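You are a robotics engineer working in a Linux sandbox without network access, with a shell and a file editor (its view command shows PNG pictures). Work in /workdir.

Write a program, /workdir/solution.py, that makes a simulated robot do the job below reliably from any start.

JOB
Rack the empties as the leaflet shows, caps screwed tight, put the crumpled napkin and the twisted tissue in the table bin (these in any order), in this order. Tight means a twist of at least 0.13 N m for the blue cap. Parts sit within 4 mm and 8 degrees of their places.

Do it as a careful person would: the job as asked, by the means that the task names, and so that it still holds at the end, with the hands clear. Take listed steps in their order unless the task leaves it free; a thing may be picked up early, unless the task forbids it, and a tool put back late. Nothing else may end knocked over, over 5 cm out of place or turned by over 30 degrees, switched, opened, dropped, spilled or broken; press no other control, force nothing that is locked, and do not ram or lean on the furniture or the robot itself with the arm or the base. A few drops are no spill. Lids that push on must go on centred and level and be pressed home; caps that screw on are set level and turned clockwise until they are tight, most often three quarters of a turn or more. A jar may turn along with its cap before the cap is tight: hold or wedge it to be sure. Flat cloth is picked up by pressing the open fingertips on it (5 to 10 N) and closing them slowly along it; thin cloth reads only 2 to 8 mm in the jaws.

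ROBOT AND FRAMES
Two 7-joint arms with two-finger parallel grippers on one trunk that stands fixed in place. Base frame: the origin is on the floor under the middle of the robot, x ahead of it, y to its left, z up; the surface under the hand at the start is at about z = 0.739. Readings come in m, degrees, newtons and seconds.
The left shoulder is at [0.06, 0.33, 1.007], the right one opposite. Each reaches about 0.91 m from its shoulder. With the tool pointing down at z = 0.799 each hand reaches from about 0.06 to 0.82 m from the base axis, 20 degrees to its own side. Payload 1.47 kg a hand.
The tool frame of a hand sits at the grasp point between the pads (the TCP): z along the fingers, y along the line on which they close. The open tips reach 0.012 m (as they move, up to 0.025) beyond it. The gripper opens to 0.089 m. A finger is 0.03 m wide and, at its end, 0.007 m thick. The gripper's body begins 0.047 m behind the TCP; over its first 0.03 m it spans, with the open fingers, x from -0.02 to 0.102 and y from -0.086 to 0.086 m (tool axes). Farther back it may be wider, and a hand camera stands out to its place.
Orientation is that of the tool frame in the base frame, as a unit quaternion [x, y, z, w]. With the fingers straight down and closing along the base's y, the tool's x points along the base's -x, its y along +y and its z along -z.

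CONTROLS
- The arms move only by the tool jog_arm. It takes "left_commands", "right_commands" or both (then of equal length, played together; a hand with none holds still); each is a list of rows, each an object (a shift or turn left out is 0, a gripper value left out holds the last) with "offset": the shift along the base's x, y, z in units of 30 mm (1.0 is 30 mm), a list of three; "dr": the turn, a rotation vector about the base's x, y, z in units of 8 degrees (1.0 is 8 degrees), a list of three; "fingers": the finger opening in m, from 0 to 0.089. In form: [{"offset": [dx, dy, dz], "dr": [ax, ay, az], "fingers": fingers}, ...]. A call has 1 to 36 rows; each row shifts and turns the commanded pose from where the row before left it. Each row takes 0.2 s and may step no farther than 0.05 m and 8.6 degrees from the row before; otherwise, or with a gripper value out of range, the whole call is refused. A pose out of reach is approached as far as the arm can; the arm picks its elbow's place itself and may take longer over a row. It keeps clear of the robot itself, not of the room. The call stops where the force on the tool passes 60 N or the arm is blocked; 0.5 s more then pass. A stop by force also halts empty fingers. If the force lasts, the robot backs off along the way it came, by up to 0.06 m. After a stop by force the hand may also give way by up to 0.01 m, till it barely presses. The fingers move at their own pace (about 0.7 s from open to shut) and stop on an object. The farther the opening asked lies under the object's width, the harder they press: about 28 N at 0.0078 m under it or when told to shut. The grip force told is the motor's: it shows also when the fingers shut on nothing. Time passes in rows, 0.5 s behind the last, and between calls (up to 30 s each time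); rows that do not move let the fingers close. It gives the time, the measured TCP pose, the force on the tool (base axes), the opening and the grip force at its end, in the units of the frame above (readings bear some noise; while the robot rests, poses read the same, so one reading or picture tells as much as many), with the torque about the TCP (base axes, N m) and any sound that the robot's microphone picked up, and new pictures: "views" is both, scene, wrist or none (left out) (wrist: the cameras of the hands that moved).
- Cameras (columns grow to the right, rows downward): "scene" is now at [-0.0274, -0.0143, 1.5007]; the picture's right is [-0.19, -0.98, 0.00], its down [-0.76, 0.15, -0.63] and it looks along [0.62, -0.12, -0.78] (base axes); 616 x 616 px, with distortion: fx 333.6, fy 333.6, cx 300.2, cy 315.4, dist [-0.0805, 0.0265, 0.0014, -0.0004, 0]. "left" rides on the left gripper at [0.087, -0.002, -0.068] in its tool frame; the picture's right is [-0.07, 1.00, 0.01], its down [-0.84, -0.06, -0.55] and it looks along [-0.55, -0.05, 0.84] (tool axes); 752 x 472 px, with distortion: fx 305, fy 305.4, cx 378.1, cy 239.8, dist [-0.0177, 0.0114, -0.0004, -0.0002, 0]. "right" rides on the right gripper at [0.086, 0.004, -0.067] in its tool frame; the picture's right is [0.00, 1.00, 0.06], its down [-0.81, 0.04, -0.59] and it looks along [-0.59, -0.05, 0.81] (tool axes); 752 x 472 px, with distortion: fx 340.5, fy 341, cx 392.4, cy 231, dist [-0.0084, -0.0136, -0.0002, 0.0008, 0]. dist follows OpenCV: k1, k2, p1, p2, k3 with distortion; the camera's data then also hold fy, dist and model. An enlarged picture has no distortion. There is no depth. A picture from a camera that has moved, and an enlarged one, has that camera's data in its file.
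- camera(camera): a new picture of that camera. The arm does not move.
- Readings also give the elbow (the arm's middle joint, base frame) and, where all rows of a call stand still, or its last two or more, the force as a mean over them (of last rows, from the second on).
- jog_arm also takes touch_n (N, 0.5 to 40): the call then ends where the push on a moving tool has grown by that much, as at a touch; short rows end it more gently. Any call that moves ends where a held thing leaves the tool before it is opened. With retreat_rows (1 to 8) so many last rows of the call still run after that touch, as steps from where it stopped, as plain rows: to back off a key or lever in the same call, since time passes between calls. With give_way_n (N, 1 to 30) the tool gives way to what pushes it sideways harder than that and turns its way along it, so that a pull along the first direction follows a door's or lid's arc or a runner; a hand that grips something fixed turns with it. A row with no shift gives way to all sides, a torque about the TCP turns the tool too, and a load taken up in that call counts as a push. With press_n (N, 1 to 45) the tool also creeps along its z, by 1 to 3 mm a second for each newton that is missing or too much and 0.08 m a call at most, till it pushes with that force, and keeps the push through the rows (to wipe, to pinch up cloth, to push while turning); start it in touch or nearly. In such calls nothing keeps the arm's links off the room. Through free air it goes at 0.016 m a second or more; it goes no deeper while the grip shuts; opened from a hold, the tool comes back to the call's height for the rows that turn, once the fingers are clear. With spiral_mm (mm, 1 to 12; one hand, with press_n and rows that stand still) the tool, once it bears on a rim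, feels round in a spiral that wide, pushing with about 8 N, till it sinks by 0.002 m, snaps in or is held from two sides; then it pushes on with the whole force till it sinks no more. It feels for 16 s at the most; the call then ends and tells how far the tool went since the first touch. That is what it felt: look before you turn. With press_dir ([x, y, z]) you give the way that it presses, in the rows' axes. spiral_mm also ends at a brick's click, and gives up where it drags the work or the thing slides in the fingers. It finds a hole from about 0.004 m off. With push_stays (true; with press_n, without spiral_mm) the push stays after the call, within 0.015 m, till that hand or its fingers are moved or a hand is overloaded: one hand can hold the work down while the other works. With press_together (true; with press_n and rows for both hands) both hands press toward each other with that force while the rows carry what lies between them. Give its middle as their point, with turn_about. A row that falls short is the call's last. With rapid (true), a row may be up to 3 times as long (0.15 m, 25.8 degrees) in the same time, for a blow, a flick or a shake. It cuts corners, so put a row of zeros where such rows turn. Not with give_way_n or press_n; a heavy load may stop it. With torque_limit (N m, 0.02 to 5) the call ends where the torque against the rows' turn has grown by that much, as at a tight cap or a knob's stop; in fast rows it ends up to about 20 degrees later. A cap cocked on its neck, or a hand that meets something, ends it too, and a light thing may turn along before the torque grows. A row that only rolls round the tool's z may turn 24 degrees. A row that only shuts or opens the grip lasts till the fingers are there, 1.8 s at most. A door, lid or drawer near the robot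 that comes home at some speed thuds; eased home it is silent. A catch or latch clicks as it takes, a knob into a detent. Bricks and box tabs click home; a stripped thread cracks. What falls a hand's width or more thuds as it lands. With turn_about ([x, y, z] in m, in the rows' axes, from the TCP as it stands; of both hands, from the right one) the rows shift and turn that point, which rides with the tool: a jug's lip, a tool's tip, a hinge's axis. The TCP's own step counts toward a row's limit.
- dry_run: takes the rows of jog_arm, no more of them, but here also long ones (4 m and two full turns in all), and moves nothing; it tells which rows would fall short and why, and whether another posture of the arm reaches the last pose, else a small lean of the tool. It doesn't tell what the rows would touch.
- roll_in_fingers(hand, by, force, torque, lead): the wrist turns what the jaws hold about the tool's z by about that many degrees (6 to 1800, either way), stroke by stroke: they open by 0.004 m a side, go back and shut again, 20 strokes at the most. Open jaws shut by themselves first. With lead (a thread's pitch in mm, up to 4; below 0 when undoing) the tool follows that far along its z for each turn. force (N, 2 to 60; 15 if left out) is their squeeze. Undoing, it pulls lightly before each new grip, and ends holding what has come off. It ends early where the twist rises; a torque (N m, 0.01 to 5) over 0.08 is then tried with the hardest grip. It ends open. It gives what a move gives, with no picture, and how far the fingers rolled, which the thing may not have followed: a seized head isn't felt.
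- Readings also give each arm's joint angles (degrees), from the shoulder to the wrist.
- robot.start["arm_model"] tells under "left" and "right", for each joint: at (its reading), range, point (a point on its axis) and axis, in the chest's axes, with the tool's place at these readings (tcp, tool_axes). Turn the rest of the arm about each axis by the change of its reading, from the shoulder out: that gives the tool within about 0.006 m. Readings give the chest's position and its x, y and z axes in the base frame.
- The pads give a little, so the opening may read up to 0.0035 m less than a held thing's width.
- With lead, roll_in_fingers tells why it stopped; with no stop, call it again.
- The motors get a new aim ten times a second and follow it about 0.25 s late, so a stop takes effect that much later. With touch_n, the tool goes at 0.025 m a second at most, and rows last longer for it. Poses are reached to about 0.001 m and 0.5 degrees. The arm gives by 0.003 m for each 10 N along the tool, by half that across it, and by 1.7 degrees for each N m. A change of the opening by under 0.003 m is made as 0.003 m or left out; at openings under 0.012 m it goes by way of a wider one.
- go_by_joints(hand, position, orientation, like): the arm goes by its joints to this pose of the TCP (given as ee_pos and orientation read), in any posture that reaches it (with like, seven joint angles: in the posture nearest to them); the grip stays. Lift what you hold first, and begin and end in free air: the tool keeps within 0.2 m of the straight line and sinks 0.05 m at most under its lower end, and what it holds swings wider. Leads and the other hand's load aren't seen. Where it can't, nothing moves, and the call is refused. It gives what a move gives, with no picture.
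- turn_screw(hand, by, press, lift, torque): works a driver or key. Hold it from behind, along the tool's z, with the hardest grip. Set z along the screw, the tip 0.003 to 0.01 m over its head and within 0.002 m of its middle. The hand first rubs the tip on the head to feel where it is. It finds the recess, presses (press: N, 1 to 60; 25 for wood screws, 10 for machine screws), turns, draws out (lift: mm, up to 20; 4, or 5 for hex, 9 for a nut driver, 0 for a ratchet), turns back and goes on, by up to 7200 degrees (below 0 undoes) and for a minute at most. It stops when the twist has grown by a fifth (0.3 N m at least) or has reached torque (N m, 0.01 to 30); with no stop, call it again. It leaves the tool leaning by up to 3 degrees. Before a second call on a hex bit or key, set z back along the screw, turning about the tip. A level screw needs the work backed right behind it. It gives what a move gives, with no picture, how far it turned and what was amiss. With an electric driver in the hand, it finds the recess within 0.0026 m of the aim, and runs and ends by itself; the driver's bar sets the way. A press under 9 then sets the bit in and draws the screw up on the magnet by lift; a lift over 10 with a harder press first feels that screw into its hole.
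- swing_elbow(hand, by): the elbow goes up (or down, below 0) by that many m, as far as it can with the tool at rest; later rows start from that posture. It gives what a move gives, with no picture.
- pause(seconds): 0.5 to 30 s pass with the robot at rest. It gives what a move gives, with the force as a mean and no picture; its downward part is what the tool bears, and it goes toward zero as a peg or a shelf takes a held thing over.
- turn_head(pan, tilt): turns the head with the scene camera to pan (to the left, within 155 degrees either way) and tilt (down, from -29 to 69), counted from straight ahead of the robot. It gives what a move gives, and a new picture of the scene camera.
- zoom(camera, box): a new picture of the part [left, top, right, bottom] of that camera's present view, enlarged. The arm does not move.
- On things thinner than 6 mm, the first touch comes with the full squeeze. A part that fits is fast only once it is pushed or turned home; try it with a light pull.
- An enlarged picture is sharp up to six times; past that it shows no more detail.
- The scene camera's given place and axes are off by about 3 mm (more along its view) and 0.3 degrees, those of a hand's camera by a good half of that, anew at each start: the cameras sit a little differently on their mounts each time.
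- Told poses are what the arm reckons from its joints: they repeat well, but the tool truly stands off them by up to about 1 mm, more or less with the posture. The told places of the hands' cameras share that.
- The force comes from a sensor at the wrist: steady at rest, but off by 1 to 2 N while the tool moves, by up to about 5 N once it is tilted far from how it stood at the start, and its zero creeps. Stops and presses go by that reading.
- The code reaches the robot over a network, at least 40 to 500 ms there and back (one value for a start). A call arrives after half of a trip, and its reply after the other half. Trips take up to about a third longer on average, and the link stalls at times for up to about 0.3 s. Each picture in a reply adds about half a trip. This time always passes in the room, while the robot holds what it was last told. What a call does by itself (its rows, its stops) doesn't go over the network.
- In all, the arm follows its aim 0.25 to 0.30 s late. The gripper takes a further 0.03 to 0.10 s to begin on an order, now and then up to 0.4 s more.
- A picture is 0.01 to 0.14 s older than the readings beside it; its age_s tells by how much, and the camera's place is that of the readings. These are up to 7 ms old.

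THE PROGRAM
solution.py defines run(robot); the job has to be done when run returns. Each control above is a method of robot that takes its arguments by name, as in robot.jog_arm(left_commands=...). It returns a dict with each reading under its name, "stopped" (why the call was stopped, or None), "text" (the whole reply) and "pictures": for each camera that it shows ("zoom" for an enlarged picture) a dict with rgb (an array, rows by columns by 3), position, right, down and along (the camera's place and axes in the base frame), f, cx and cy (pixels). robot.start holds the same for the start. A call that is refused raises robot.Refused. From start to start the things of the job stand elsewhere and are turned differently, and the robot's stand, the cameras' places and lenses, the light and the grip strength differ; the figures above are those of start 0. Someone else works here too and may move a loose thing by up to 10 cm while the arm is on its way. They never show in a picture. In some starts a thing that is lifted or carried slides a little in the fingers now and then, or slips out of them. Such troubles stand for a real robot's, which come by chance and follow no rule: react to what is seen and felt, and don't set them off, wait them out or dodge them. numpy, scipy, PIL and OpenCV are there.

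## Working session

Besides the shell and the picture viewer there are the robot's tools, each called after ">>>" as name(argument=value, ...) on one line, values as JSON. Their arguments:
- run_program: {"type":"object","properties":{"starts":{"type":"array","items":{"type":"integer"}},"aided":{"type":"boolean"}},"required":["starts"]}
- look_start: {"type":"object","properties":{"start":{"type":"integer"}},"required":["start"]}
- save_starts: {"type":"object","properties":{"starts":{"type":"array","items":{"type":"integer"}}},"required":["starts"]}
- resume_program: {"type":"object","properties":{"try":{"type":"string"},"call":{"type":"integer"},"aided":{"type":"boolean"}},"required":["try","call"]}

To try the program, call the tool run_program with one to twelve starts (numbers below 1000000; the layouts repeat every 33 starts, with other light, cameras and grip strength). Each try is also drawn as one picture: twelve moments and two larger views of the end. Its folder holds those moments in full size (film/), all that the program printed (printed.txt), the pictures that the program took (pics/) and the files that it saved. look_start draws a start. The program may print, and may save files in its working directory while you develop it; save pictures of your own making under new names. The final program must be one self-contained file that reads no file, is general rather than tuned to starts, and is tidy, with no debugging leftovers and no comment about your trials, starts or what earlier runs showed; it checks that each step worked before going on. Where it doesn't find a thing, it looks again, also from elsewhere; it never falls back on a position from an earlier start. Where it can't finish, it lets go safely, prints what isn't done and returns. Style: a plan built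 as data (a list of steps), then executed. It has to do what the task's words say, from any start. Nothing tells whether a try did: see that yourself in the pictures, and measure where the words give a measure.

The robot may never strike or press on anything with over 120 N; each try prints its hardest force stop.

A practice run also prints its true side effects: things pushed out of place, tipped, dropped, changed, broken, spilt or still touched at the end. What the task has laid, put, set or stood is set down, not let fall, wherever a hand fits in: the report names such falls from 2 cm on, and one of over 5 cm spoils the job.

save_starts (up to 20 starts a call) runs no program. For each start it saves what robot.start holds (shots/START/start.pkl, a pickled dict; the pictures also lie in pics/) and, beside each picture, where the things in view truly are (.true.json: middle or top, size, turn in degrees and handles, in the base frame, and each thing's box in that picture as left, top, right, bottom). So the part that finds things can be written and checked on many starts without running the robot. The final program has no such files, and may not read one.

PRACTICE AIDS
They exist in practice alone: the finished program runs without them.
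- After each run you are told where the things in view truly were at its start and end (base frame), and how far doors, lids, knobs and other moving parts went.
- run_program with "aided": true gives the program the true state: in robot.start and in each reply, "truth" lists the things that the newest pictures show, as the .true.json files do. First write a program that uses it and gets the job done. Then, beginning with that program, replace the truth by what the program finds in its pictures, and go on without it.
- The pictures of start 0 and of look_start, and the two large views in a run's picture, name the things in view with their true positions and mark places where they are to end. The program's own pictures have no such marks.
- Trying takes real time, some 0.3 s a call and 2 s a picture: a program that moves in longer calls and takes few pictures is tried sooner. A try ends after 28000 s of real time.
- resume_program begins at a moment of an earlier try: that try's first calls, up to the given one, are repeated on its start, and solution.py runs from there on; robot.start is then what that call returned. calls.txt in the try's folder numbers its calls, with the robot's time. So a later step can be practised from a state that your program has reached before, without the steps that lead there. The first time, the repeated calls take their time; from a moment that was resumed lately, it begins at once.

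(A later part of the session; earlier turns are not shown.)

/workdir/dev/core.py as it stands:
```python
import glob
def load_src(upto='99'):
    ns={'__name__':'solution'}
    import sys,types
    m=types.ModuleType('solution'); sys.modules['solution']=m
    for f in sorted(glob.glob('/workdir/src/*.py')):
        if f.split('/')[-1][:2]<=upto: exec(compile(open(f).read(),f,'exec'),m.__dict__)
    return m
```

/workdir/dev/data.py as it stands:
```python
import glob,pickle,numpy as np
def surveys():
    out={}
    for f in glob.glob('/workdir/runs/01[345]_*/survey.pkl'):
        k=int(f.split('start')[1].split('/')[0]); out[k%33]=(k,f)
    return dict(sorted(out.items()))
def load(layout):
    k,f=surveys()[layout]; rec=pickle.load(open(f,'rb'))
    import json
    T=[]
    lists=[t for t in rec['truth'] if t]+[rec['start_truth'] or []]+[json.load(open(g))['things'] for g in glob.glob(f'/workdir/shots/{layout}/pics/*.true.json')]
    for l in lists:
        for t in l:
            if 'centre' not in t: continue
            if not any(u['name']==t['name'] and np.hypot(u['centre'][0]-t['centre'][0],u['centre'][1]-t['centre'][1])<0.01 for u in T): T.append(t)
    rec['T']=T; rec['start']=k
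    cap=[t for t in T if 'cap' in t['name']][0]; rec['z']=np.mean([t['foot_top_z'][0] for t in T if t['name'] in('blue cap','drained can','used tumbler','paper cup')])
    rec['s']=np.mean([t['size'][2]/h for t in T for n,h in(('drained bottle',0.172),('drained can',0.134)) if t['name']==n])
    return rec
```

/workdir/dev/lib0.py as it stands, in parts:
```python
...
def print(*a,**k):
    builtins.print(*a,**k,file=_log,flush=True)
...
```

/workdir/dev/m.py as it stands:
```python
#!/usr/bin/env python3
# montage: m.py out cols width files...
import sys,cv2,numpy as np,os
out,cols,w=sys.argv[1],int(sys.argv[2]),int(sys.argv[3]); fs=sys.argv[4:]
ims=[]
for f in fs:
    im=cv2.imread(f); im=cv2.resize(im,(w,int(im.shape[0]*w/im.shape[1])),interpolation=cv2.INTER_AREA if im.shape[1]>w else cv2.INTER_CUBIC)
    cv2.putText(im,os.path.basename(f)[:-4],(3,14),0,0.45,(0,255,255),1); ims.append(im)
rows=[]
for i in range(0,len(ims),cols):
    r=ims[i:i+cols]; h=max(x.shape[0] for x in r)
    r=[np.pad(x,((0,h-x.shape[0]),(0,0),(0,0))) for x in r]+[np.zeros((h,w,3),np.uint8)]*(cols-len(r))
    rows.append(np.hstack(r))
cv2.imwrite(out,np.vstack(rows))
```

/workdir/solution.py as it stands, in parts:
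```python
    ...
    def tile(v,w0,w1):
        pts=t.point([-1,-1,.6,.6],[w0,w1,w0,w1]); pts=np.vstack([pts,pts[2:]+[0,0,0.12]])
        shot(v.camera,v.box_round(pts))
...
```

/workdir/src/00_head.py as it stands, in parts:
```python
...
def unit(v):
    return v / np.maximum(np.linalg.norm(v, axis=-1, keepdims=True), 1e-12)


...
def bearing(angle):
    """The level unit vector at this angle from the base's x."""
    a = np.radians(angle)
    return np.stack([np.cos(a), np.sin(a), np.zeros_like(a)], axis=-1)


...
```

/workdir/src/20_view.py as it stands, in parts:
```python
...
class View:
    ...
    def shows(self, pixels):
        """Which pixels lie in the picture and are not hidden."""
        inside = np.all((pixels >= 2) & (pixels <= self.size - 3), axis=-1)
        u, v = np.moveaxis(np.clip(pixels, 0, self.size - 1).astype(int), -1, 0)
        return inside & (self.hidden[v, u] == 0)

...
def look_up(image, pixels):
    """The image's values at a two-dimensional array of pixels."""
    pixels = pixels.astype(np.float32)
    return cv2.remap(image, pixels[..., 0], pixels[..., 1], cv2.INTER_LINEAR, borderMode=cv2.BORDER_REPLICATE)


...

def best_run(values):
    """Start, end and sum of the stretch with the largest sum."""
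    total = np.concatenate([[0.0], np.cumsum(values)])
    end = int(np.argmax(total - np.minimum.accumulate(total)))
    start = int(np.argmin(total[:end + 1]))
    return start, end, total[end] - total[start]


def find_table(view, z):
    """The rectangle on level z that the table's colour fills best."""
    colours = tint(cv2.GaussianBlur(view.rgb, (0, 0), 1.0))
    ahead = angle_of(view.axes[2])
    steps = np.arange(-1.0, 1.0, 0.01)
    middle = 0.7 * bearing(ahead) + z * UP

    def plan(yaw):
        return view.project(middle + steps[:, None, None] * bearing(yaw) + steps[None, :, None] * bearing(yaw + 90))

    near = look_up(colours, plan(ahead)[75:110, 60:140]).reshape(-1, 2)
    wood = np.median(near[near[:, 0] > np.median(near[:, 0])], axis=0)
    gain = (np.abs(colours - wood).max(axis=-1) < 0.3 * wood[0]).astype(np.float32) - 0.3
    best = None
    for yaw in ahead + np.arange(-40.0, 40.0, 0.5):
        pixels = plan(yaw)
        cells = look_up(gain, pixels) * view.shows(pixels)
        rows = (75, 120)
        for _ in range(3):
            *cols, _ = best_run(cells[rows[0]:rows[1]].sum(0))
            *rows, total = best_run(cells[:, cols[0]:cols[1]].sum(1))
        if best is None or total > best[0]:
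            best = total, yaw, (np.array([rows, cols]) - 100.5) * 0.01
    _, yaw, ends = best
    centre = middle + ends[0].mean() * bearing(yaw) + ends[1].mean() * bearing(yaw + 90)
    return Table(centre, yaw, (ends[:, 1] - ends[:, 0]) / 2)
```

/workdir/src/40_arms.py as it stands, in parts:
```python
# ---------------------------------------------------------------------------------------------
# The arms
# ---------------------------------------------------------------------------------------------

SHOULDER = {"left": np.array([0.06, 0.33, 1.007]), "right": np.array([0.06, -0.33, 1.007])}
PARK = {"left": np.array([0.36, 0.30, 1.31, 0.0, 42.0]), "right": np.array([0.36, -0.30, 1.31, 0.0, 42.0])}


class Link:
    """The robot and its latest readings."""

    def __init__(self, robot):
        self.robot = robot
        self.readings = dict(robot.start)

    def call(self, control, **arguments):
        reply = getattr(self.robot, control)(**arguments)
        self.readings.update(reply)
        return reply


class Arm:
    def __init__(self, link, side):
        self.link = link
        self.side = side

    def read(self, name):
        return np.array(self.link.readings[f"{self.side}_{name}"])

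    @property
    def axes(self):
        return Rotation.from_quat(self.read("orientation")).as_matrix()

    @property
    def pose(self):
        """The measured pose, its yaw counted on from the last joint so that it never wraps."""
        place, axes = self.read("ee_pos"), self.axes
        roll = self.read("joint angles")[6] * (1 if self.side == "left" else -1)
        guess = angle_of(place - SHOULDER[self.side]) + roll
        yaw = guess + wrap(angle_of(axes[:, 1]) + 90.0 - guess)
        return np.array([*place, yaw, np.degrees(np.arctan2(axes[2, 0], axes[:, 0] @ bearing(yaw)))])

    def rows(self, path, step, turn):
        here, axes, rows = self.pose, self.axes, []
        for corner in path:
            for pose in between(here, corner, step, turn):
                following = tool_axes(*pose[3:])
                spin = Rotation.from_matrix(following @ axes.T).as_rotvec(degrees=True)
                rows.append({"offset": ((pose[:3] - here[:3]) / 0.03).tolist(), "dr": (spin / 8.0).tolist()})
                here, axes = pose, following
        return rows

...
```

View /workdir/out/a.png

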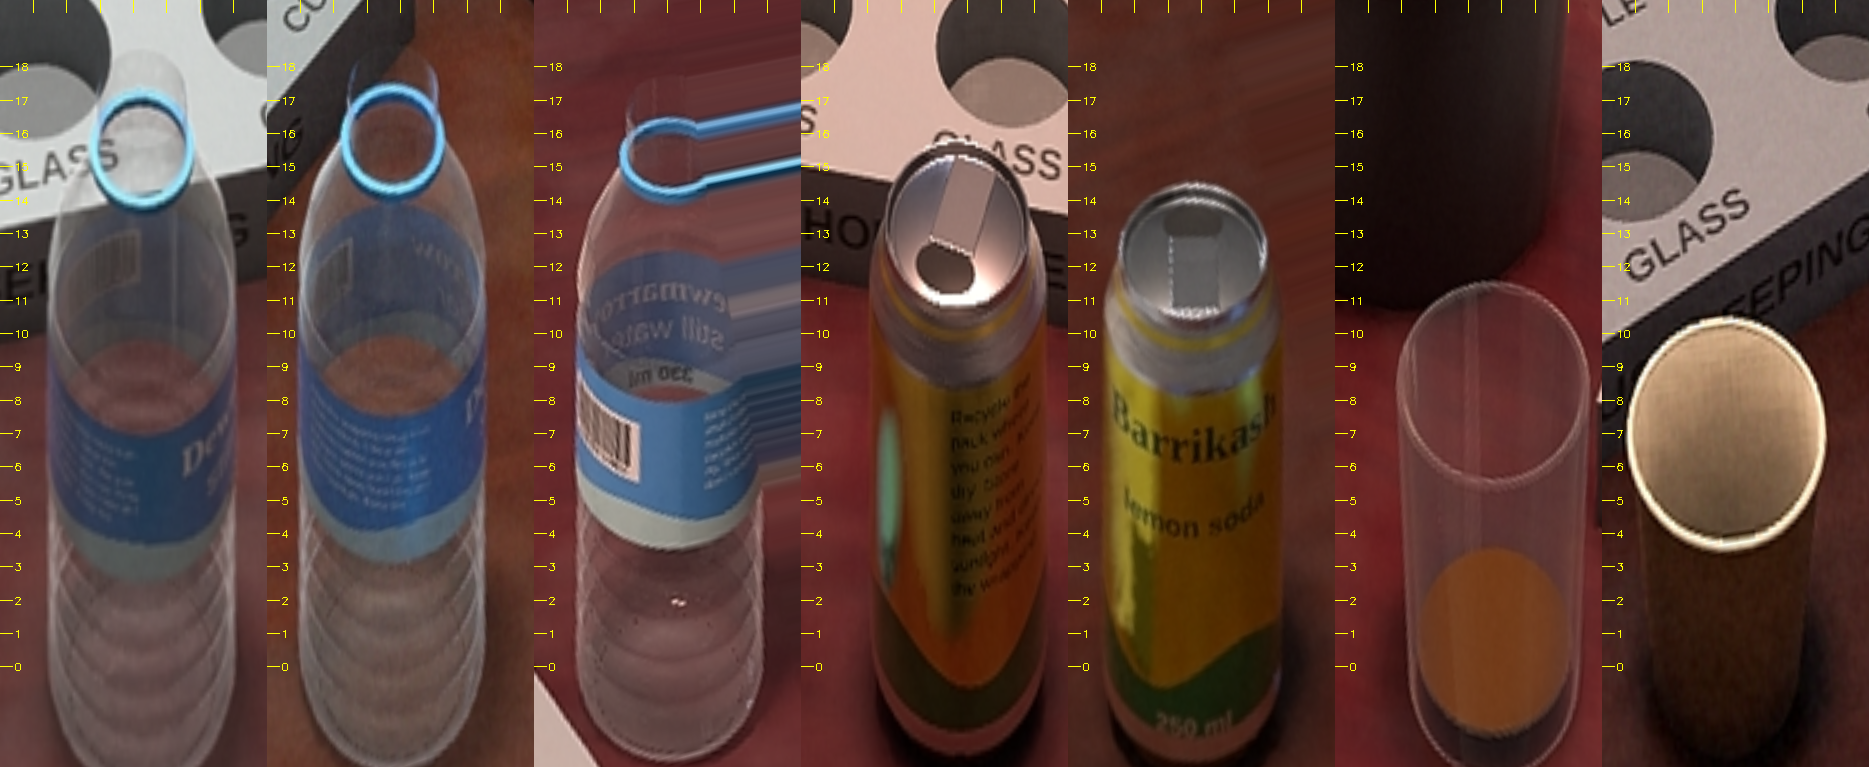

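```bash
cd /workdir
cat > src/10_world.py <<'EOF'
# ---------------------------------------------------------------------------------------------
# The things of the job
# ---------------------------------------------------------------------------------------------

@dataclass(frozen=True)
class Kind:
    """A round thing at scale 1: its shape, its looks and how it is held."""
    name: str
    profile: tuple      # (height, radius) from the foot up
    rings: tuple        # edges round it: (height, radius, seen all round)
    patches: tuple      # level discs of one colour: (height, radius, colour)
    bite: float = 0.0   # how far below the top the fingertips reach
    squeeze: float = 0.0


KINDS = {kind.name: kind for kind in (
    Kind("bottle",
         ((0, .020), (.004, .026), (.010, .028), (.116, .028), (.130, .0255), (.142, .0195), (.152, .0140),
          (.172, .0134)),
         ((.1560, .0146, True), (.1560, .0146, True), (.061, .0283, False), (.106, .0283, False)),
         ((.088, .018, "blue"), (.030, .015, "other"), (.135, .010, "other")), 0.014, 0.006),
    Kind("can", ((0, .022), (.005, .0263), (.120, .0263), (.134, .0222)),
         ((.134, .0218, True), (.134, .0218, True), (.003, .0245, False)),
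         ((.065, .012, "yellow"), (.134, .014, "other")), 0.028, 0.006),
    Kind("glass", ((0, .0255), (.088, .029)),
         ((.088, .0283, True), (.088, .0283, True), (.010, .0228, True), (0, .0255, False)),
         ((.050, .015, "other"), (.010, .015, "amber"), (.080, .018, "other")), 0.025, 0.003),
    Kind("cup", ((0, .022), (.069, .0277), (.072, .029)),
         ((.0712, .0284, True), (.0712, .0284, True), (.0712, .0284, True)),
         ((.072, .024, "pale"),), 0.022, 0.007),
    Kind("cap", ((0, .0163), (.015, .0163)),
         ((.015, .0160, True), (.015, .0160, True)),
         ((.015, .012, "blue"),), 0.012, 0.012),
    Kind("bin", ((0, .057), (.124, .067), (.130, .070)),
         ((.128, .0680, True), (.128, .0680, True), (0, .057, False)),
         ((.130, .050, "dark"), (.065, .040, "dark"))),
    Kind("paper", ((0, .6), (.2, 1), (.8, 1), (1, .6)), (), ()),
)}


@dataclass(eq=False)
class Thing:
    kind: Kind
    foot: np.ndarray        # the middle of its underside
    axis: np.ndarray        # from the foot to the top
    scale: np.ndarray       # along the axis, and across it

    @property
    def profile(self):
        return (np.array(self.kind.profile) * self.scale).T

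    @property
    def height(self):
        return self.profile[0, -1]

    @property
    def middle(self):
        return self.at(self.height / 2)

    @property
    def upright(self):
        return self.axis[2] > 0.9

    def at(self, height):
        return self.foot + height * self.axis

    def radius(self, height):
        return np.interp(height, *self.profile)

    def skin(self, levels=9):
        """Points all over its surface."""
        heights = np.union1d(np.linspace(0, self.height, levels), self.profile[0])[:, None, None]
        one = unit(np.cross(self.axis, [0.6, 0.0, 0.8]))
        turn = np.linspace(0, 2 * np.pi, 16, endpoint=False)[:, None]
        spokes = np.cos(turn) * one + np.sin(turn) * np.cross(self.axis, one)
        return (self.at(heights) + self.radius(heights) * spokes).reshape(-1, 3)

    def distance(self, points):
        """How far points lie outside it."""
        along = (points - self.foot) @ self.axis
        beside = np.linalg.norm(points - self.at(along[..., None]), axis=-1) - self.radius(along)
        if self.kind.name == "bin":
            beside = np.maximum(beside, np.minimum(-beside - 0.007, 1.0) * (along > 0.01))
        return outside(beside, np.maximum(-along, along - self.height))

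    def outline(self, eye):
        """Points on the edges that an eye sees, the edges' directions and which of them face it.

        The foot and the axis may hold many poses at once.
        """
        foot, axis = self.foot[..., None, :], self.axis[..., None, :]
        rise = dot(eye - foot, axis)
        out = eye - foot - rise[..., None] * axis
        span, out = np.linalg.norm(out, axis=-1), unit(out)
        rings = np.repeat(np.array(self.kind.rings, float), 16, axis=0)
        sides = np.repeat(np.linspace(0.08, 0.88, 8) * self.height, 2)
        height = np.concatenate([rings[:, 0] * self.scale[0], sides])
        radius = np.concatenate([rings[:, 1] * self.scale[1], self.radius(sides)])
        slope = (self.radius(height + 0.001) - self.radius(height - 0.001)) / 0.002
        index = np.arange(len(height))
        ring = index < len(rings)
        grazing = (radius + slope * (rise - height) * ~ring) / np.maximum(span, 1e-6)
        turn = np.where(ring, (index + 0.38 * (index // 16)) * np.pi / 8,
                        np.arccos(np.clip(grazing, -1, 1)) * (-1) ** index)
        spoke = np.cos(turn)[..., None] * out + np.sin(turn)[..., None] * np.cross(axis, out)
        direction = np.where(ring[:, None], np.cross(axis, spoke), axis + slope[:, None] * spoke)
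        facing = np.where(ring, (np.resize(rings[:, 2], len(ring)) > 0) | (np.cos(turn) > grazing + 0.1),
                          np.abs(grazing) < 0.9)
        return foot + height[:, None] * axis + radius[:, None] * spoke, direction, facing


def outside(*beyond):
    """The distance from a body, given how far points lie beyond each pair of its faces."""
    beyond = np.array(np.broadcast_arrays(*beyond))
    return np.linalg.norm(np.maximum(beyond, 0), axis=0) + np.minimum(beyond.max(0), 0)


def border(corners, count):
    """Points along the sides of a polygon, and the sides' directions."""
    corners = np.asarray(corners, float)
    sides = np.roll(corners, -1, axis=0) - corners
    points = corners[:, None] + np.linspace(0.06, 0.94, count)[:, None] * sides[:, None]
    return points.reshape(-1, 3), np.repeat(unit(sides), count, axis=0)


@dataclass(eq=False)
class Fixture:
    """Something that stands on the table and faces the robot. Its own axes run right, back and up."""
    place: np.ndarray
    yaw: float              # the bearing of its back
    scale: float = 1.0

    def point(self, local):
        """Base coordinates of its own; the place and the yaw may hold many poses at once."""
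        right, back, up = np.moveaxis(np.asarray(local, float) * self.scale, -1, 0)[..., None]
        place, yaw = self.place, np.asarray(self.yaw)
        if yaw.ndim:
            place, yaw = place[:, None], yaw[:, None]
        return place + right * bearing(yaw - 90) + back * bearing(yaw) + up * UP

    def local(self, points):
        return [(points - self.place) @ axis for axis in (bearing(self.yaw - 90), bearing(self.yaw), UP)]

    def outline(self, eye):
        """Its edges, run so that the brighter side lies on their left."""
        points, directions = self.edges()
        start = self.point(points)
        return start, self.point(points + directions) - start, np.ones(len(points), bool)


class Caddy(Fixture):
    HALF = np.array([0.135, 0.090])
    TOP, FLOOR = 0.040, 0.006
    HOLES = {"back left": (-.09, .045, .0293), "back middle": (0, .045, .0293), "back right": (.09, .045, .0278),
             "front left": (-.09, -.038, .0280), "front middle": (0, -.038, .0280), "front right": (.09, -.038, .0260)}

    def hole(self, name):
        """The middle of a hole's floor."""
        return self.point([*self.HOLES[name][:2], self.FLOOR])

    def face(self, margin=0.0):
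        return [(*(self.HALF + margin) * corner, self.TOP) for corner in ((-1, -1), (1, -1), (1, 1), (-1, 1))]

    def edges(self):
        turn = np.arange(0.0, 360.0, 10.0)
        rims = [([u, v, self.TOP] + r * bearing(turn), bearing(turn - 90)) for u, v, r in self.HOLES.values()]
        return [np.vstack(part) for part in zip(border(self.face(), 16), *rims)]

    def patches(self):
        """Points that look pale, and points that do not."""
        webs = [(u, v, self.TOP) for u in (-.045, .045) for v in (-.04, 0, .04)]
        holes = np.array([(u, v + 0.012, self.TOP) for u, v, _ in self.HOLES.values()])
        return np.vstack([webs, border(self.face(-0.012), 3)[0]]), np.vstack([holes, border(self.face(0.015), 4)[0]])

    def skin(self):
        top = np.array(self.face())
        return self.point(np.vstack([top, top * [1, 1, 0]]))

    def distance(self, points):
        right, back, up = self.local(points)
        half = self.HALF * self.scale
        return outside(np.abs(right) - half[0], np.abs(back) - half[1], up - self.TOP * self.scale)


class Leaflet(Fixture):
    """A tent card. Its place is the middle of its front edge."""
    HALF, RIDGE, TOP, DEPTH = 0.226, 0.104, 0.286, 0.207

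    def face(self, margin=0.0):
        half, low, high = self.HALF + margin, -margin / self.TOP, 1 + margin / self.TOP
        return [(u, self.RIDGE * k, self.TOP * k) for u, k in ((-half, low), (half, low), (half, high), (-half, high))]

    def edges(self):
        return border(self.face(), 24)

    def patches(self):
        return border(self.face(-0.02), 5)[0], border(self.face(0.02), 5)[0]

    def skin(self):
        return self.point([*self.face(), (-self.HALF, self.DEPTH, 0), (self.HALF, self.DEPTH, 0)])

    def distance(self, points):
        right, back, up = (v / self.scale for v in self.local(points))
        slope = (np.abs(back - self.RIDGE) * self.TOP + (up - self.TOP) * self.RIDGE) / np.hypot(self.TOP, self.RIDGE)
        return outside(np.abs(right) - self.HALF, np.maximum(slope, up - self.TOP)) * self.scale


@dataclass
class Table:
    centre: np.ndarray
    yaw: float
    half: np.ndarray

    def point(self, deep, wide):
        """The point of the top at these fractions (-1 to 1) away from the robot and to the left."""
        deep, wide = np.broadcast_arrays(np.asarray(deep, float), np.asarray(wide, float))
        return (self.centre + deep[..., None] * self.half[0] * bearing(self.yaw)
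                + wide[..., None] * self.half[1] * bearing(self.yaw + 90))

    def grid(self, step):
        deep, wide = (np.arange(-1, 1, step / half) for half in self.half)
        return self.point(deep[:, None], wide[None, :])

    def distance(self, points):
        """How far points lie from the wall that stands at the table's right end."""
        return (points - self.centre) @ bearing(self.yaw + 90) + self.half[1]


EOF
cat > src/15_hand.py <<'EOF'
# ---------------------------------------------------------------------------------------------
# The shape of a hand
# ---------------------------------------------------------------------------------------------

def fingertip(opening):
    """How far the fingertips reach beyond the TCP."""
    return 0.055 * np.sqrt(1 - ((opening / 2 - 0.0088) / 0.055) ** 2) - 0.030


def hand_parts(opening):
    """Convex parts of a hand in its tool frame, each a stack of sections (z, x from, x to, y from, y to)."""
    tip, pad = fingertip(opening), opening / 2
    knee_y = np.interp(opening, [0, 0.04, 0.066, 0.089], [0.052, 0.071, 0.080, 0.086])
    knee_z = np.interp(opening, [0, 0.04, 0.066, 0.089], [-0.043, -0.053, -0.060, -0.069])
    finger = [
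        [(tip, -.016, .016, pad, pad + .007), (tip - .015, -.016, .016, pad, pad + .014),
         (tip - .055, -.016, .016, pad, pad + .020)],
        [(tip - .042, -.010, .010, pad + .005, pad + .020), (knee_z, -.010, .010, pad, knee_y),
         (-.095, -.010, .010, .020, .052)],
    ]
    body = [
        [(-.047, -.023, .023, -.030, .030), (-.075, -.026, .026, -.052, .052), (-.140, -.037, .037, -.052, .052)],
        [(-.062, .070, .113, -.020, .020), (-.110, .070, .113, -.020, .020), (-.140, .030, .050, -.020, .020)],
        [(-.092, -.058, -.030, -.020, .020), (-.126, -.058, -.030, -.020, .020)],
        [(-.140, -.042, .042, -.042, .042), (-.300, -.045, .045, -.045, .045)],
    ]
    mirrored = [[(z, x0, x1, -y1, -y0) for z, x0, x1, y0, y1 in part] for part in finger]
    return [np.array(part) for part in finger + mirrored + body]


def corners_of(part):
    return np.array([(x, y, z) for z, x0, x1, y0, y1 in part for x in (x0, x1) for y in (y0, y1)])


EOF
python3 - <<'EOF'
s=open('/workdir/src/20_view.py').read()
i=s.index('def best_run'); tail=s[i:]
head='''# ---------------------------------------------------------------------------------------------
# Pictures
# ---------------------------------------------------------------------------------------------

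@dataclass
class Camera:
    """What has been learnt about a camera: how it sits on its mount, and how it renders colours."""
    doubt: np.ndarray       # how far the told place may be off, in metres and radians
    mount: np.ndarray = field(default_factory=lambda: np.zeros(6))
    wood: np.ndarray = None
    white: np.ndarray = field(default_factory=lambda: np.zeros(2))


class View:
    """A picture together with its camera's place and lens."""

    def __init__(self, camera, picture, robot_parts=()):
        self.camera = camera
        self.log = np.log(cv2.GaussianBlur(picture["rgb"].astype(np.float32), (0, 0), 0.7) + 6.0)
        self.told = (np.array(picture["position"], float),
                     np.array([picture[k] for k in ("right", "down", "along")], float))
        self.focal = np.array([picture["f"], picture.get("fy", picture["f"])], float)
        self.centre = np.array([picture["cx"], picture["cy"]], float)
        self.dist = np.array(picture.get("dist", np.zeros(5)), float)
        self.size = np.array(self.log.shape[1::-1])
        self.robot_parts = robot_parts
        self.colours = None
        self.cover([])

    @property
    def origin(self):
        return self.told[0] + self.camera.mount[:3] @ self.told[1]

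    @property
    def axes(self):
        return cv2.Rodrigues(self.camera.mount[3:])[0] @ self.told[1]

    @property
    def tint(self):
        """How red and how blue each pixel is against its green, whatever its brightness."""
        return self.log[..., ::2] - self.log[..., 1:2]

    def project(self, points):
        """Pixels of points; what lies behind or far beside the camera lands outside the picture."""
        p = (points - self.origin) @ self.axes.T
        xy = p[..., :2] / np.maximum(p[..., 2:], 1e-3)
        xy /= np.maximum(np.abs(xy).max(-1, keepdims=True) / 20, 1)
        if self.dist.any():
            k1, k2, p1, p2, k3 = self.dist
            x, y = np.moveaxis(np.clip(xy, -1.6, 1.6), -1, 0)
            r2 = np.minimum(x * x + y * y, 2.4)
            xy = xy * (1 + r2 * (k1 + r2 * (k2 + r2 * k3)))[..., None] + np.stack(
                [2 * p1 * x * y + p2 * (r2 + 2 * x * x), p1 * (r2 + 2 * y * y) + 2 * p2 * x * y], axis=-1)
        return xy * self.focal + self.centre

    def sharpness(self, point):
        """Pixels per metre at a point."""
        return self.focal[0] / max((point - self.origin) @ self.axes[2], 0.03)

    def cover(self, bodies):
        """From now on, leave out the pixels that show the robot or one of these bodies."""
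        self.hidden = np.zeros(self.log.shape[:2], np.uint8)
        for points in [*self.robot_parts, *(body.skin() for body in bodies)]:
            points = points[(points - self.origin) @ self.axes[2] > 0.005]
            if len(points) > 2:
                cv2.fillConvexPoly(self.hidden, cv2.convexHull(np.round(self.project(points)).astype(np.int32)), 1)
        self.hidden = cv2.dilate(self.hidden, np.ones((5, 5), np.uint8))
        self.hidden[[0, 1, -2, -1]] = self.hidden[:, [0, 1, -2, -1]] = 1

    def cells(self, pixels):
        """The rows and columns of pixels, and which of them are not covered."""
        u, v = np.moveaxis(np.clip(pixels + 0.5, 0, self.size - 1).astype(int), -1, 0)
        return (v, u), self.hidden[v, u] == 0

    def box_round(self, points):
        """The box for zoom() that shows these points, in the picture's own proportions."""
        pixels = np.clip(self.project(points), 0, self.size)
        low, high = pixels.min(0), pixels.max(0)
        half = self.size / 2 * np.clip(np.max((high - low) / self.size), 1 / 6, 1.0)
        middle = np.clip((low + high) / 2, half, self.size - half)
        return [int(round(v)) for v in (*(middle - half), *(middle + half))]

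    def colour(self, name):
        """How much each pixel has of a named colour, from 0 to 1."""
        if self.colours is None:
            off = self.tint - self.camera.wood
            wood = (np.abs(off).max(-1) < 0.1) & (self.hidden == 0)
            light = self.log[..., 1] - (np.median(self.log[..., 1][wood]) if wood.sum() > 500 else 4.0)
            blue = ramp((self.tint - self.camera.white) @ [-1, 1], 0.05, 0.35)
            grey = ramp(-off[..., 0], 0.15, 0.35)
            self.colours = {
                "blue": blue,
                "yellow": ramp(-off[..., 1], 0.35, 0.75),
                "amber": ramp(-off[..., 1], 0.05, 0.22) * ramp(light, 0.0, 0.2),
                "pale": ramp(light, 0.35, 0.8) * ramp(-off[..., 0], 0.1, 0.25) * (1 - blue),
                "dark": ramp(-light, -0.5, 0.2) * grey,
                "other": ramp(-off[..., 0], 0.05, 0.16) * ramp(light, -0.15, 0.1),
            }
        return self.colours[name]

    def edge_strength(self, pixels, normals, reach, signed):
        """The contrast of an edge or line at each whole pixel up to this reach to both sides."""
        line = (pixels[..., None, :] + np.arange(-reach - 2, reach + 3)[:, None] * normals[..., None, :])
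        flat = line.reshape(-1, *line.shape[-2:]).astype(np.float32)
        values = np.concatenate([cv2.remap(self.log, part, None, cv2.INTER_LINEAR, borderMode=cv2.BORDER_REPLICATE)
                                 for part in np.array_split(flat, len(flat) // 30000 + 1)]).reshape(*line.shape[:-1], 3)
        step = values[..., 3:-1, :] - values[..., 1:-3, :]
        if signed:
            bright = np.exp(values[..., 1])
            return np.maximum(bright[..., 3:-1] - bright[..., 1:-3], 0) / bright.max(-1, keepdims=True)
        ridge = values[..., 2:-2, :] - (values[..., 4:, :] + values[..., :-4, :]) / 2
        return np.sqrt(np.mean(step ** 2 + ridge ** 2, axis=-1))

    def trace(self, body):
        """A body's edges in this picture: pixels, normals and which of them can be seen."""
        points, directions, facing = body.outline(self.origin)
        pixels = self.project(points)
        run = unit(self.project(points + 1e-3 * directions) - pixels)
        return pixels, run[..., ::-1] * [1, -1], facing & self.cells(pixels)[1]


def ramp(value, low, high):
    return np.clip((value - low) / (high - low), 0, 1)


def colour_share(views, colour, points):
    """The mean of a colour over the last axis of points, held down where little of them is seen."""
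    total, seen = 0.0, 0.3 * points.shape[-2]
    for view in views:
        cells, shown = view.cells(view.project(points))
        total, seen = total + (view.colour(colour)[cells] * shown).sum(-1), seen + shown.sum(-1)
    return total / seen


def edge_share(views, body, slack):
    """How much of a body's outline lies on edges, within a slack; and how much of it is seen at all."""
    total, seen = 0.0, 0.0
    for view in views:
        pixels, normals, shown = view.trace(body)
        if shown.any():
            middle = body.outline(view.origin)[0].reshape(-1, 3).mean(0)
            reach = int(slack * view.sharpness(middle) + 0.5)
            strength = view.edge_strength(pixels, normals, reach, isinstance(body, Fixture)).max(-1)
            total, seen = total + (ramp(strength, 0.04, 0.16) * shown).mean(-1), seen + shown.mean(-1)
    return total / (seen + 0.1), seen


def snap(build, start, doubt, views, reaches):
    """Adjust figures, each within about its doubt, till the body built from them lies on the pictures' edges."""
    start, doubt = np.asarray(start, float), np.asarray(doubt, float)
    scaled = np.zeros(len(start))
    for reach in reaches:
        body, matches = build(start + scaled * doubt), []
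        for view in views:
            pixels, normals, shown = view.trace(body)
            if shown.sum() < 5:
                continue
            span = int(reach * view.sharpness(body.skin().mean(0))) + 2
            strength = view.edge_strength(pixels, normals, span, isinstance(body, Fixture))
            peak = 1 + np.argmax((strength * np.exp(-(np.arange(-span, span + 1) / span) ** 2))[:, 1:-1], axis=1)
            before, at, after = (strength[np.arange(len(peak)), peak + k] for k in (-1, 0, 1))
            offset = peak - span + np.clip((after - before) / (2 * np.maximum(2 * at - before - after, 1e-6)), -1, 1)
            weight = shown * ramp(at, 0.03, 0.16) / (0.25 * span)
            matches.append((view, dot(pixels, normals) + offset, normals, weight))

        def misfit(figures):
            trial = build(start + figures * doubt)
            errors = [weight * (dot(view.project(trial.outline(view.origin)[0]), normals) - target)
                      for view, target, normals, weight in matches]
            errors = np.concatenate([np.zeros(0), *errors])
            return np.concatenate([0.5 * np.sign(errors) * np.sqrt(np.log1p(errors ** 2)), figures])

        scaled = least_squares(misfit, scaled, diff_step=None, xtol=1e-3, ftol=1e-4, max_nfev=12).x
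    return build(start + scaled * doubt)


'''
tail=tail.replace('''    colours = tint(cv2.GaussianBlur(view.rgb, (0, 0), 1.0))
''','').replace('''        return view.project(middle + steps[:, None, None] * bearing(yaw) + steps[None, :, None] * bearing(yaw + 90))

    near = look_up(colours, plan(ahead)[75:110, 60:140]).reshape(-1, 2)
    wood = np.median(near[near[:, 0] > np.median(near[:, 0])], axis=0)
    gain = (np.abs(colours - wood).max(axis=-1) < 0.3 * wood[0]).astype(np.float32) - 0.3
''','''        return middle + steps[:, None, None] * bearing(yaw) + steps[None, :, None] * bearing(yaw + 90)

    wood = wood_tint(view, plan(ahead)[75:110, 60:140])
    gain = (np.abs(view.tint - wood).max(axis=-1) < 0.3 * wood[0]) - 0.3
''').replace('''        pixels = plan(yaw)
        cells = look_up(gain, pixels) * view.shows(pixels)
''','''        where, shown = view.cells(view.project(plan(yaw)))
        cells = gain[where] * shown
''').replace('def find_table','''def wood_tint(view, points):
    """The table's tint, from points of which many lie on it."""
    cells, shown = view.cells(view.project(points))
    tints = view.tint[cells][shown]
    wood = np.median(tints[tints[:, 0] > np.median(tints[:, 0])], axis=0)
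    return np.median(tints[np.abs(tints - wood).max(-1) < 0.15], axis=0)


def find_table''')
open('/workdir/src/20_view.py','w').write(head)
open('/workdir/src/25_find.py','w').write('''# ---------------------------------------------------------------------------------------------
# Finding things in pictures
# ---------------------------------------------------------------------------------------------

'''+tail+'''def find_fixture(views, shape, places, yaws, scale=1.0):
    """The pose among these in which a pale fixture best matches the pictures."""
    pale, rest = shape(np.zeros(3), 0.0).patches()
    inside = np.array(shape(np.zeros(3), np.median(yaws)).point(pale.mean(0)))
    places = places[colour_share(views, "pale", places[:, None] + inside) > 0.25]
    if not len(places):
        return None
    poses = shape(np.repeat(places, len(yaws), axis=0), np.tile(yaws, len(places)), scale)
    best = np.argmax(colour_share(views, "pale", poses.point(pale)) - colour_share(views, "pale", poses.point(rest)))
    return shape(poses.place[best], poses.yaw[best], scale)


def align_cameras(views, caddy, doubt, reaches):
    """Fit the caddy and the cameras' mounts together, and return the caddy."""
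    cameras = list({id(view.camera): view.camera for view in views}.values())

    def build(figures):
        for camera, mount in zip(cameras, figures[5:].reshape(-1, 6)):
            camera.mount = mount
        return Caddy(figures[:3], *figures[3:5])

    return snap(build, np.concatenate([caddy.place, [caddy.yaw, caddy.scale], *(c.mount for c in cameras)]),
                np.concatenate([doubt, *(c.doubt for c in cameras)]), views, reaches)
''')
EOF
cat > dev/vis.py <<'EOF'
import sys; sys.path.insert(0,'/workdir/dev')
import data,cv2,numpy as np,time
from scipy.spatial.transform import Rotation
from core import load_src
S=load_src()
np.set_printoptions(precision=4,suppress=True,linewidth=200)
def draw(v,bodies,gam=0.75):
    im=(255*(np.clip(np.exp(v.log)-6,0,255)/255)**gam).astype(np.uint8)[:,:,::-1].copy()
    for b in bodies:
        if getattr(b,'kind',None) is not None and not b.kind.rings:
            cv2.polylines(im,[cv2.convexHull(v.project(b.skin()).astype(np.int32))],True,(0,255,0),1); continue
        pts,d,f=b.outline(v.origin); px=v.project(pts)
        for p in px[f]:
            if 0<=p[0]<v.size[0] and 0<=p[1]<v.size[1]: im[int(p[1]+.5)%v.size[1],int(p[0]+.5)%v.size[0]]=(0,255,0)
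    return im
def cams():
    return {'scene':S.Camera(np.array([.003,.003,.005,.005,.005,.005])),'left':S.Camera(np.array([.0017,.0017,.003,.003,.003,.003])),'right':S.Camera(np.array([.0017,.0017,.003,.003,.003,.003]))}
def views(r):
    C=cams(); out=[]
    link=type('L',(),{})(); link.readings=r['readings']
    arms={h:S.Arm(link,h) for h in S.SIDES}
    for c,b,p in r['views'][1:]:
        parts=[q for a in arms.values() for q in a.parts(c)]
        out.append(S.View(C[c],p,parts))
    return C,out
EOF
python3 - <<'EOF'
p='/workdir/src/40_arms.py'; s=open(p).read()
s=s.replace('''    def rows(self''','''    def parts(self, camera):
        """Points that outline each part of the arm that this camera may have in view."""
        place, axes = self.read("ee_pos"), self.axes
        hand = [place + corners_of(part) @ axes.T for part in hand_parts(self.read("grip_width"))]
        if camera == self.side:
            return hand[:4]
        shoulder = SHOULDER[self.side]
        joints = [shoulder - 0.27 * UP, shoulder, self.read("elbow"), place - 0.27 * axes[:, 2]]
        ball = 0.085 * unit(np.array([d for d in product((-1, 0, 1), repeat=3) if any(d)]))
        return hand + [np.vstack([a + ball, b + ball]) for a, b in zip(joints, joints[1:])]

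    def rows(self''')
open(p,'w').write(s)
EOF
cat > dev/t_caddy.py <<'EOF'
from vis import *
for L in data.surveys():
    r=data.load(L); t0=time.time(); C,V=views(r)
    t=S.find_table(V[0],0.739); t1=time.time()
    full=[V[0],V[4],V[6]]
    for v in full: v.camera.wood=S.wood_tint(v,t.grid(0.02))
    c=S.find_fixture(full,S.Caddy,t.grid(0.01).reshape(-1,3),t.yaw+np.arange(-75,76,7.5)); t2=time.time()
    T=[x for x in r['T'] if 'caddy' in x['name']][0]
    def err(c): return np.array([*(c.place-[*T['centre'][:2],r['z']])*1000,c.yaw-T['yaw']-90,(c.scale/(T['size'][0]/.27)-1)*100]).round(1)
    c2=S.align_cameras([V[2],V[5],V[7]],c,[.02,.02,.01,8,.06],[.018,.012,.006,.003,.002]); t3=time.time()
    le=S.find_fixture(full,S.Leaflet,t.grid(0.015).reshape(-1,3),t.yaw+np.arange(-30,31,5))
    le2=S.snap(lambda f:S.Leaflet(np.array([f[0],f[1],c2.place[2]]),f[2],f[3]),[*le.place[:2],le.yaw,1],[.03,.03,5,.1],full,[.03,.02,.01,.005])
    print(L,t.half,round(t.yaw),err(c),err(c2),S.edge_share([V[2],V[5],V[7]],c2,.001)[0].round(2),'leaf',le2.place[:2],round(le2.yaw-t.yaw),round(le2.scale,3),S.edge_share(full,le2,.002)[0].round(2),np.round([t1-t0,t2-t1,t3-t2,time.time()-t3],1))
    if L in (0,13):
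        ims=[draw(v,[c2,le2]) for v in full]
        for im,v in zip(ims,full): im[v.hidden>0]//=2
        cv2.imwrite(f'/workdir/out/c{L}.png',np.hstack([np.pad(i,((0,616-i.shape[0]),(0,0),(0,0))) for i in ims]))
EOF
cd dev && python3 t_caddy.py
```

```text
0 [0.36 0.65] -1 [ 6.9  1.2  0.  -2.2 -0.7] [ 1.7  1.3 -0.3 -0.2  0.3] 0.97 leaf [ 0.8186 -0.2661] 7 0.955 0.61 [0.7 1.2 0.3 0.4]
1 [0.36  0.645] -10 [-1.4  4.6  9.  -1.   3.1] [ 0.7  0.6  0.2  0.1 -0.1] 0.97 leaf [ 0.7972 -0.1565] -6 1.0 0.81 [0.7 1.  0.3 0.4]
2 [0.36  0.655] 8 [ 4.2 -3.1 -4.  -1.   0.7] [-1.2 -1.1  0.1  0.1  0.2] 0.97 leaf [0.7874 0.0301] 7 0.94 0.8 [0.7 1.  0.3 0.4]
3 [0.36  0.645] 9 [ 6.9  5.3 -7.   1.3 -5.9] [-0.2 -0.6  1.8  0.2 -0.2] 0.97 leaf [0.8304 0.1892] 6 0.946 0.57 [0.7 0.9 0.3 0.4]
4 [0.355 0.64 ] -10 [ 8.3  6.5 -1.   2.7 -0.4] [ 0.8  1.4 -1.8  0.5 -0. ] 0.97 leaf [ 0.9052 -0.2862] 0 0.958 0.71 [0.7 0.9 0.3 0.4]
5 [0.36 0.64] -15 [-2.7  7.4  3.  -4.5 -4.6] [-2.1  1.7  2.6 -0.  -0.6] 0.97 leaf [ 0.9097 -0.1861] 4 0.916 0.71 [0.8 1.  0.3 0.4]
6 [0.355 0.64 ] 11 [-3.7  1.4  3.  -0.3  5.1] [ 0.5  0.6 -1.8 -0.2  0.1] 0.97 leaf [0.8823 0.0487] -5 0.912 0.75 [0.7 0.9 0.3 0.4]
7 [0.36  0.645] -10 [ 5.   7.3 -8.   1.5  6.3] [ 1.7  1.3 -2.5 -0.4  0.6] 0.97 leaf [ 0.843 -0.259] 0 0.912 0.87 [0.8 0.7 0.3 0.3]
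8 [0.36  0.645] -3 [ 6.6  3.1  1.   2.  -6.6] [ 0.5  1.3 -2.3  0.5  0.1] 0.97 leaf [ 0.8573 -0.1606] 4 0.907 0.72 [0.8 1.  0.3 0.4]
9 [0.36  0.645] 8 [ 2.5  3.4  5.  -1.1  3.1] [-0.8  1.   1.   0.3  0.1] 0.97 leaf [0.8433 0.2553] -10 0.978 0.56 [0.7 1.1 0.3 0.4]
10 [0.36  0.655] 0 [  9.4  -2.  -11.    0.6   3.4] [ 1.5  0.4 -4.   0.4  0.9] 0.96 leaf [0.8185 0.0367] -13 0.933 0.77 [0.7 1.  0.3 0.4]
11 [0.36 0.64] 5 [ 5.3  3.1 -1.  -3.   5.1] [ 5.6 -0.3 -3.9  0.2  0.6] 0.97 leaf [ 0.923  -0.0673] 6 0.979 0.79 [0.8 1.2 0.3 0.5]
12 [0.36 0.65] -5 [ 5.8 -1.5 -5.   2.4 -7.2] [-1.2  0.8  1.6 -0.2 -0.1] 0.97 leaf [ 0.8889 -0.0427] 6 0.996 0.85 [0.8 1.3 0.3 0.5]
13 [0.355 0.79 ] -38 [ 3.4 -9.4 -6.  -0.1 -3.9] [ 0.4 -1.5  0.4  0.   0. ] 0.96 leaf [ 0.7565 -0.4534] -6 0.992 0.63 [0.8 1.6 0.3 0.5]
14 [0.355 0.64 ] -13 [-0.9  0.5  9.   2.1  1.9] [ 0.1  0.9  0.9  0.4 -0.1] 0.97 leaf [ 0.863 -0.389] 2 0.925 0.77 [0.7 0.9 0.3 0.4]
15 [0.35  0.635] -2 [ 2.2  4.4  8.   1.1 -6.2] [ 1.1  0.5  2.5  0.3 -0.2] 0.97 leaf [ 0.8354 -0.0796] 22 0.972 0.65 [0.7 1.1 0.3 0.4]
16 [0.36  0.645] 6 [ 8.8 -2.1  1.   1.1 -0.4] [ 1.2 -0.5  1.4  0.3  0. ] 0.97 leaf [ 0.823  -0.0499] -11 0.991 0.78 [0.7 1.1 0.3 0.4]
17 [0.36 0.65] 0 [ 5.7  0.2 -7.  -3.6  6.3] [ 3.1  0.8 -2.8 -0.4  0.3] 0.97 leaf [ 0.9099 -0.0199] -9 0.958 0.64 [0.6 1.  0.3 0.4]
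18 [0.36  0.645] -15 [-9.2  0.   3.   1.3  7.6] [-0.6  0.3 -0.1 -0.3  0.2] 0.97 leaf [ 0.8762 -0.1575] 2 0.912 0.79 [0.7 1.  0.3 0.4]
19 [0.355 0.635] 4 [-3.6 -0.8  2.   0.4  4.2] [ 0.3 -0.9 -3.2  0.3  0.4] 0.96 leaf [ 0.8997 -0.0382] -1 1.008 0.76 [0.8 0.9 0.3 0.4]
```

```bash
cd /workdir && python3 dev/m.py out/a.png 1 2000 out/c0.png out/c13.png
```

```text
(no output)
```

View /workdir/out/a.png

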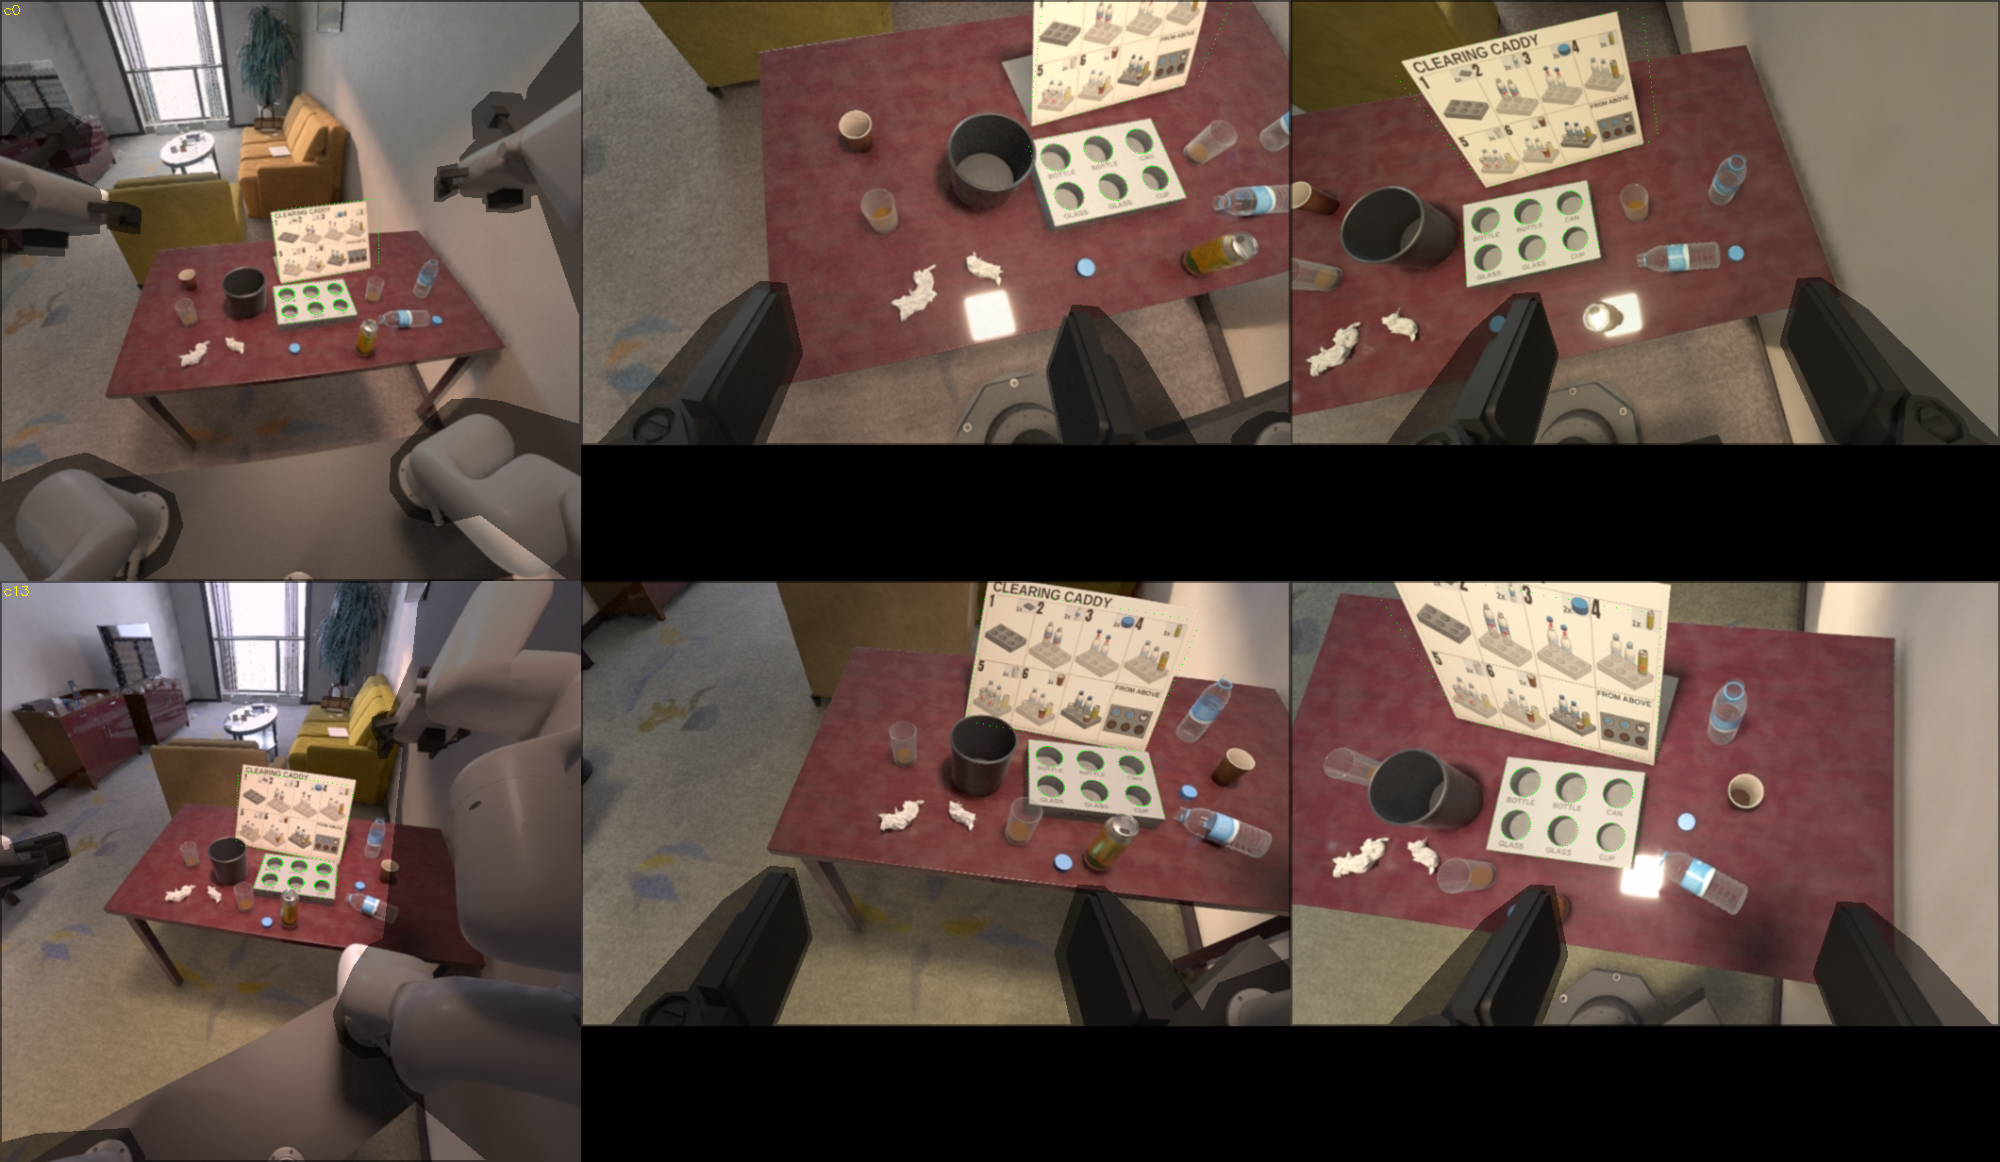

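```bash
cd /workdir/dev && cat > t_leaf.py <<'EOF'
from vis import *
for L in list(data.surveys())[::2]+[13]:
    r=data.load(L); C,V=views(r)
    t=S.find_table(V[0],0.739)
    full=[V[0],V[4],V[6]]
    for v in full: v.camera.wood=S.wood_tint(v,t.grid(0.02))
    c=S.find_fixture(full,S.Caddy,t.grid(0.01).reshape(-1,3),t.yaw+np.arange(-75,76,7.5))
    c2=S.align_cameras([V[2],V[5],V[7]],c,[.02,.02,.01,8,.06],[.018,.012,.006,.003,.002])
    S.Leaflet.HALF=0.2
    le=S.find_fixture(full,S.Leaflet,t.grid(0.015).reshape(-1,3),t.yaw+np.arange(-30,31,5))
    def build(f):
        l=S.Leaflet(np.array([f[0],f[1],r['z']]),f[2]); l.HALF,l.RIDGE,l.TOP=f[3:]; return l
    l=S.snap(build,[*le.place[:2],le.yaw,.2,.1,.28],[.03,.03,5,.03,.03,.03],full+[V[2]],[.05,.04,.03,.02,.01,.005,.003])
    print(L,round(r['s'],3),l.place,round(l.yaw,1),np.array([l.HALF,l.RIDGE,l.TOP]),S.edge_share(full,l,.002)[0].round(2))
EOF
python3 t_leaf.py
```

```text
0 1.006 [ 0.8166 -0.2492  0.739 ] 6.1 [0.1949 0.1328 0.2482] 0.96
2 0.994 [0.7873 0.03   0.743 ] 14.8 [0.2121 0.1408 0.2727] 0.95
4 1.0 [ 0.9003 -0.3047  0.74  ] -10.9 [0.1993 0.1379 0.2517] 0.96
6 0.948 [0.8804 0.0481 0.736 ] 5.8 [0.2058 0.1409 0.261 ] 0.96
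8 1.069 [ 0.8557 -0.1618  0.738 ] 0.6 [0.2056 0.143  0.2587] 0.96
10 0.971 [0.8159 0.0387 0.75  ] -13.5 [0.212  0.1488 0.2652] 0.95
12 1.075 [ 0.8899 -0.0439  0.744 ] 0.5 [0.2268 0.1474 0.2935] 0.95
14 0.981 [ 0.8637 -0.3914  0.73  ] -11.2 [0.2104 0.1416 0.2692] 0.96
16 1.004 [ 0.8238 -0.0494  0.738 ] -5.0 [0.2247 0.1494 0.289 ] 0.96
18 0.929 [ 0.8758 -0.1575  0.736 ] -13.0 [0.206  0.1395 0.2648] 0.95
13 1.04 [ 0.8152 -0.4753  0.745 ] -30.5 [0.1993 0.1418 0.2543] 0.41
```

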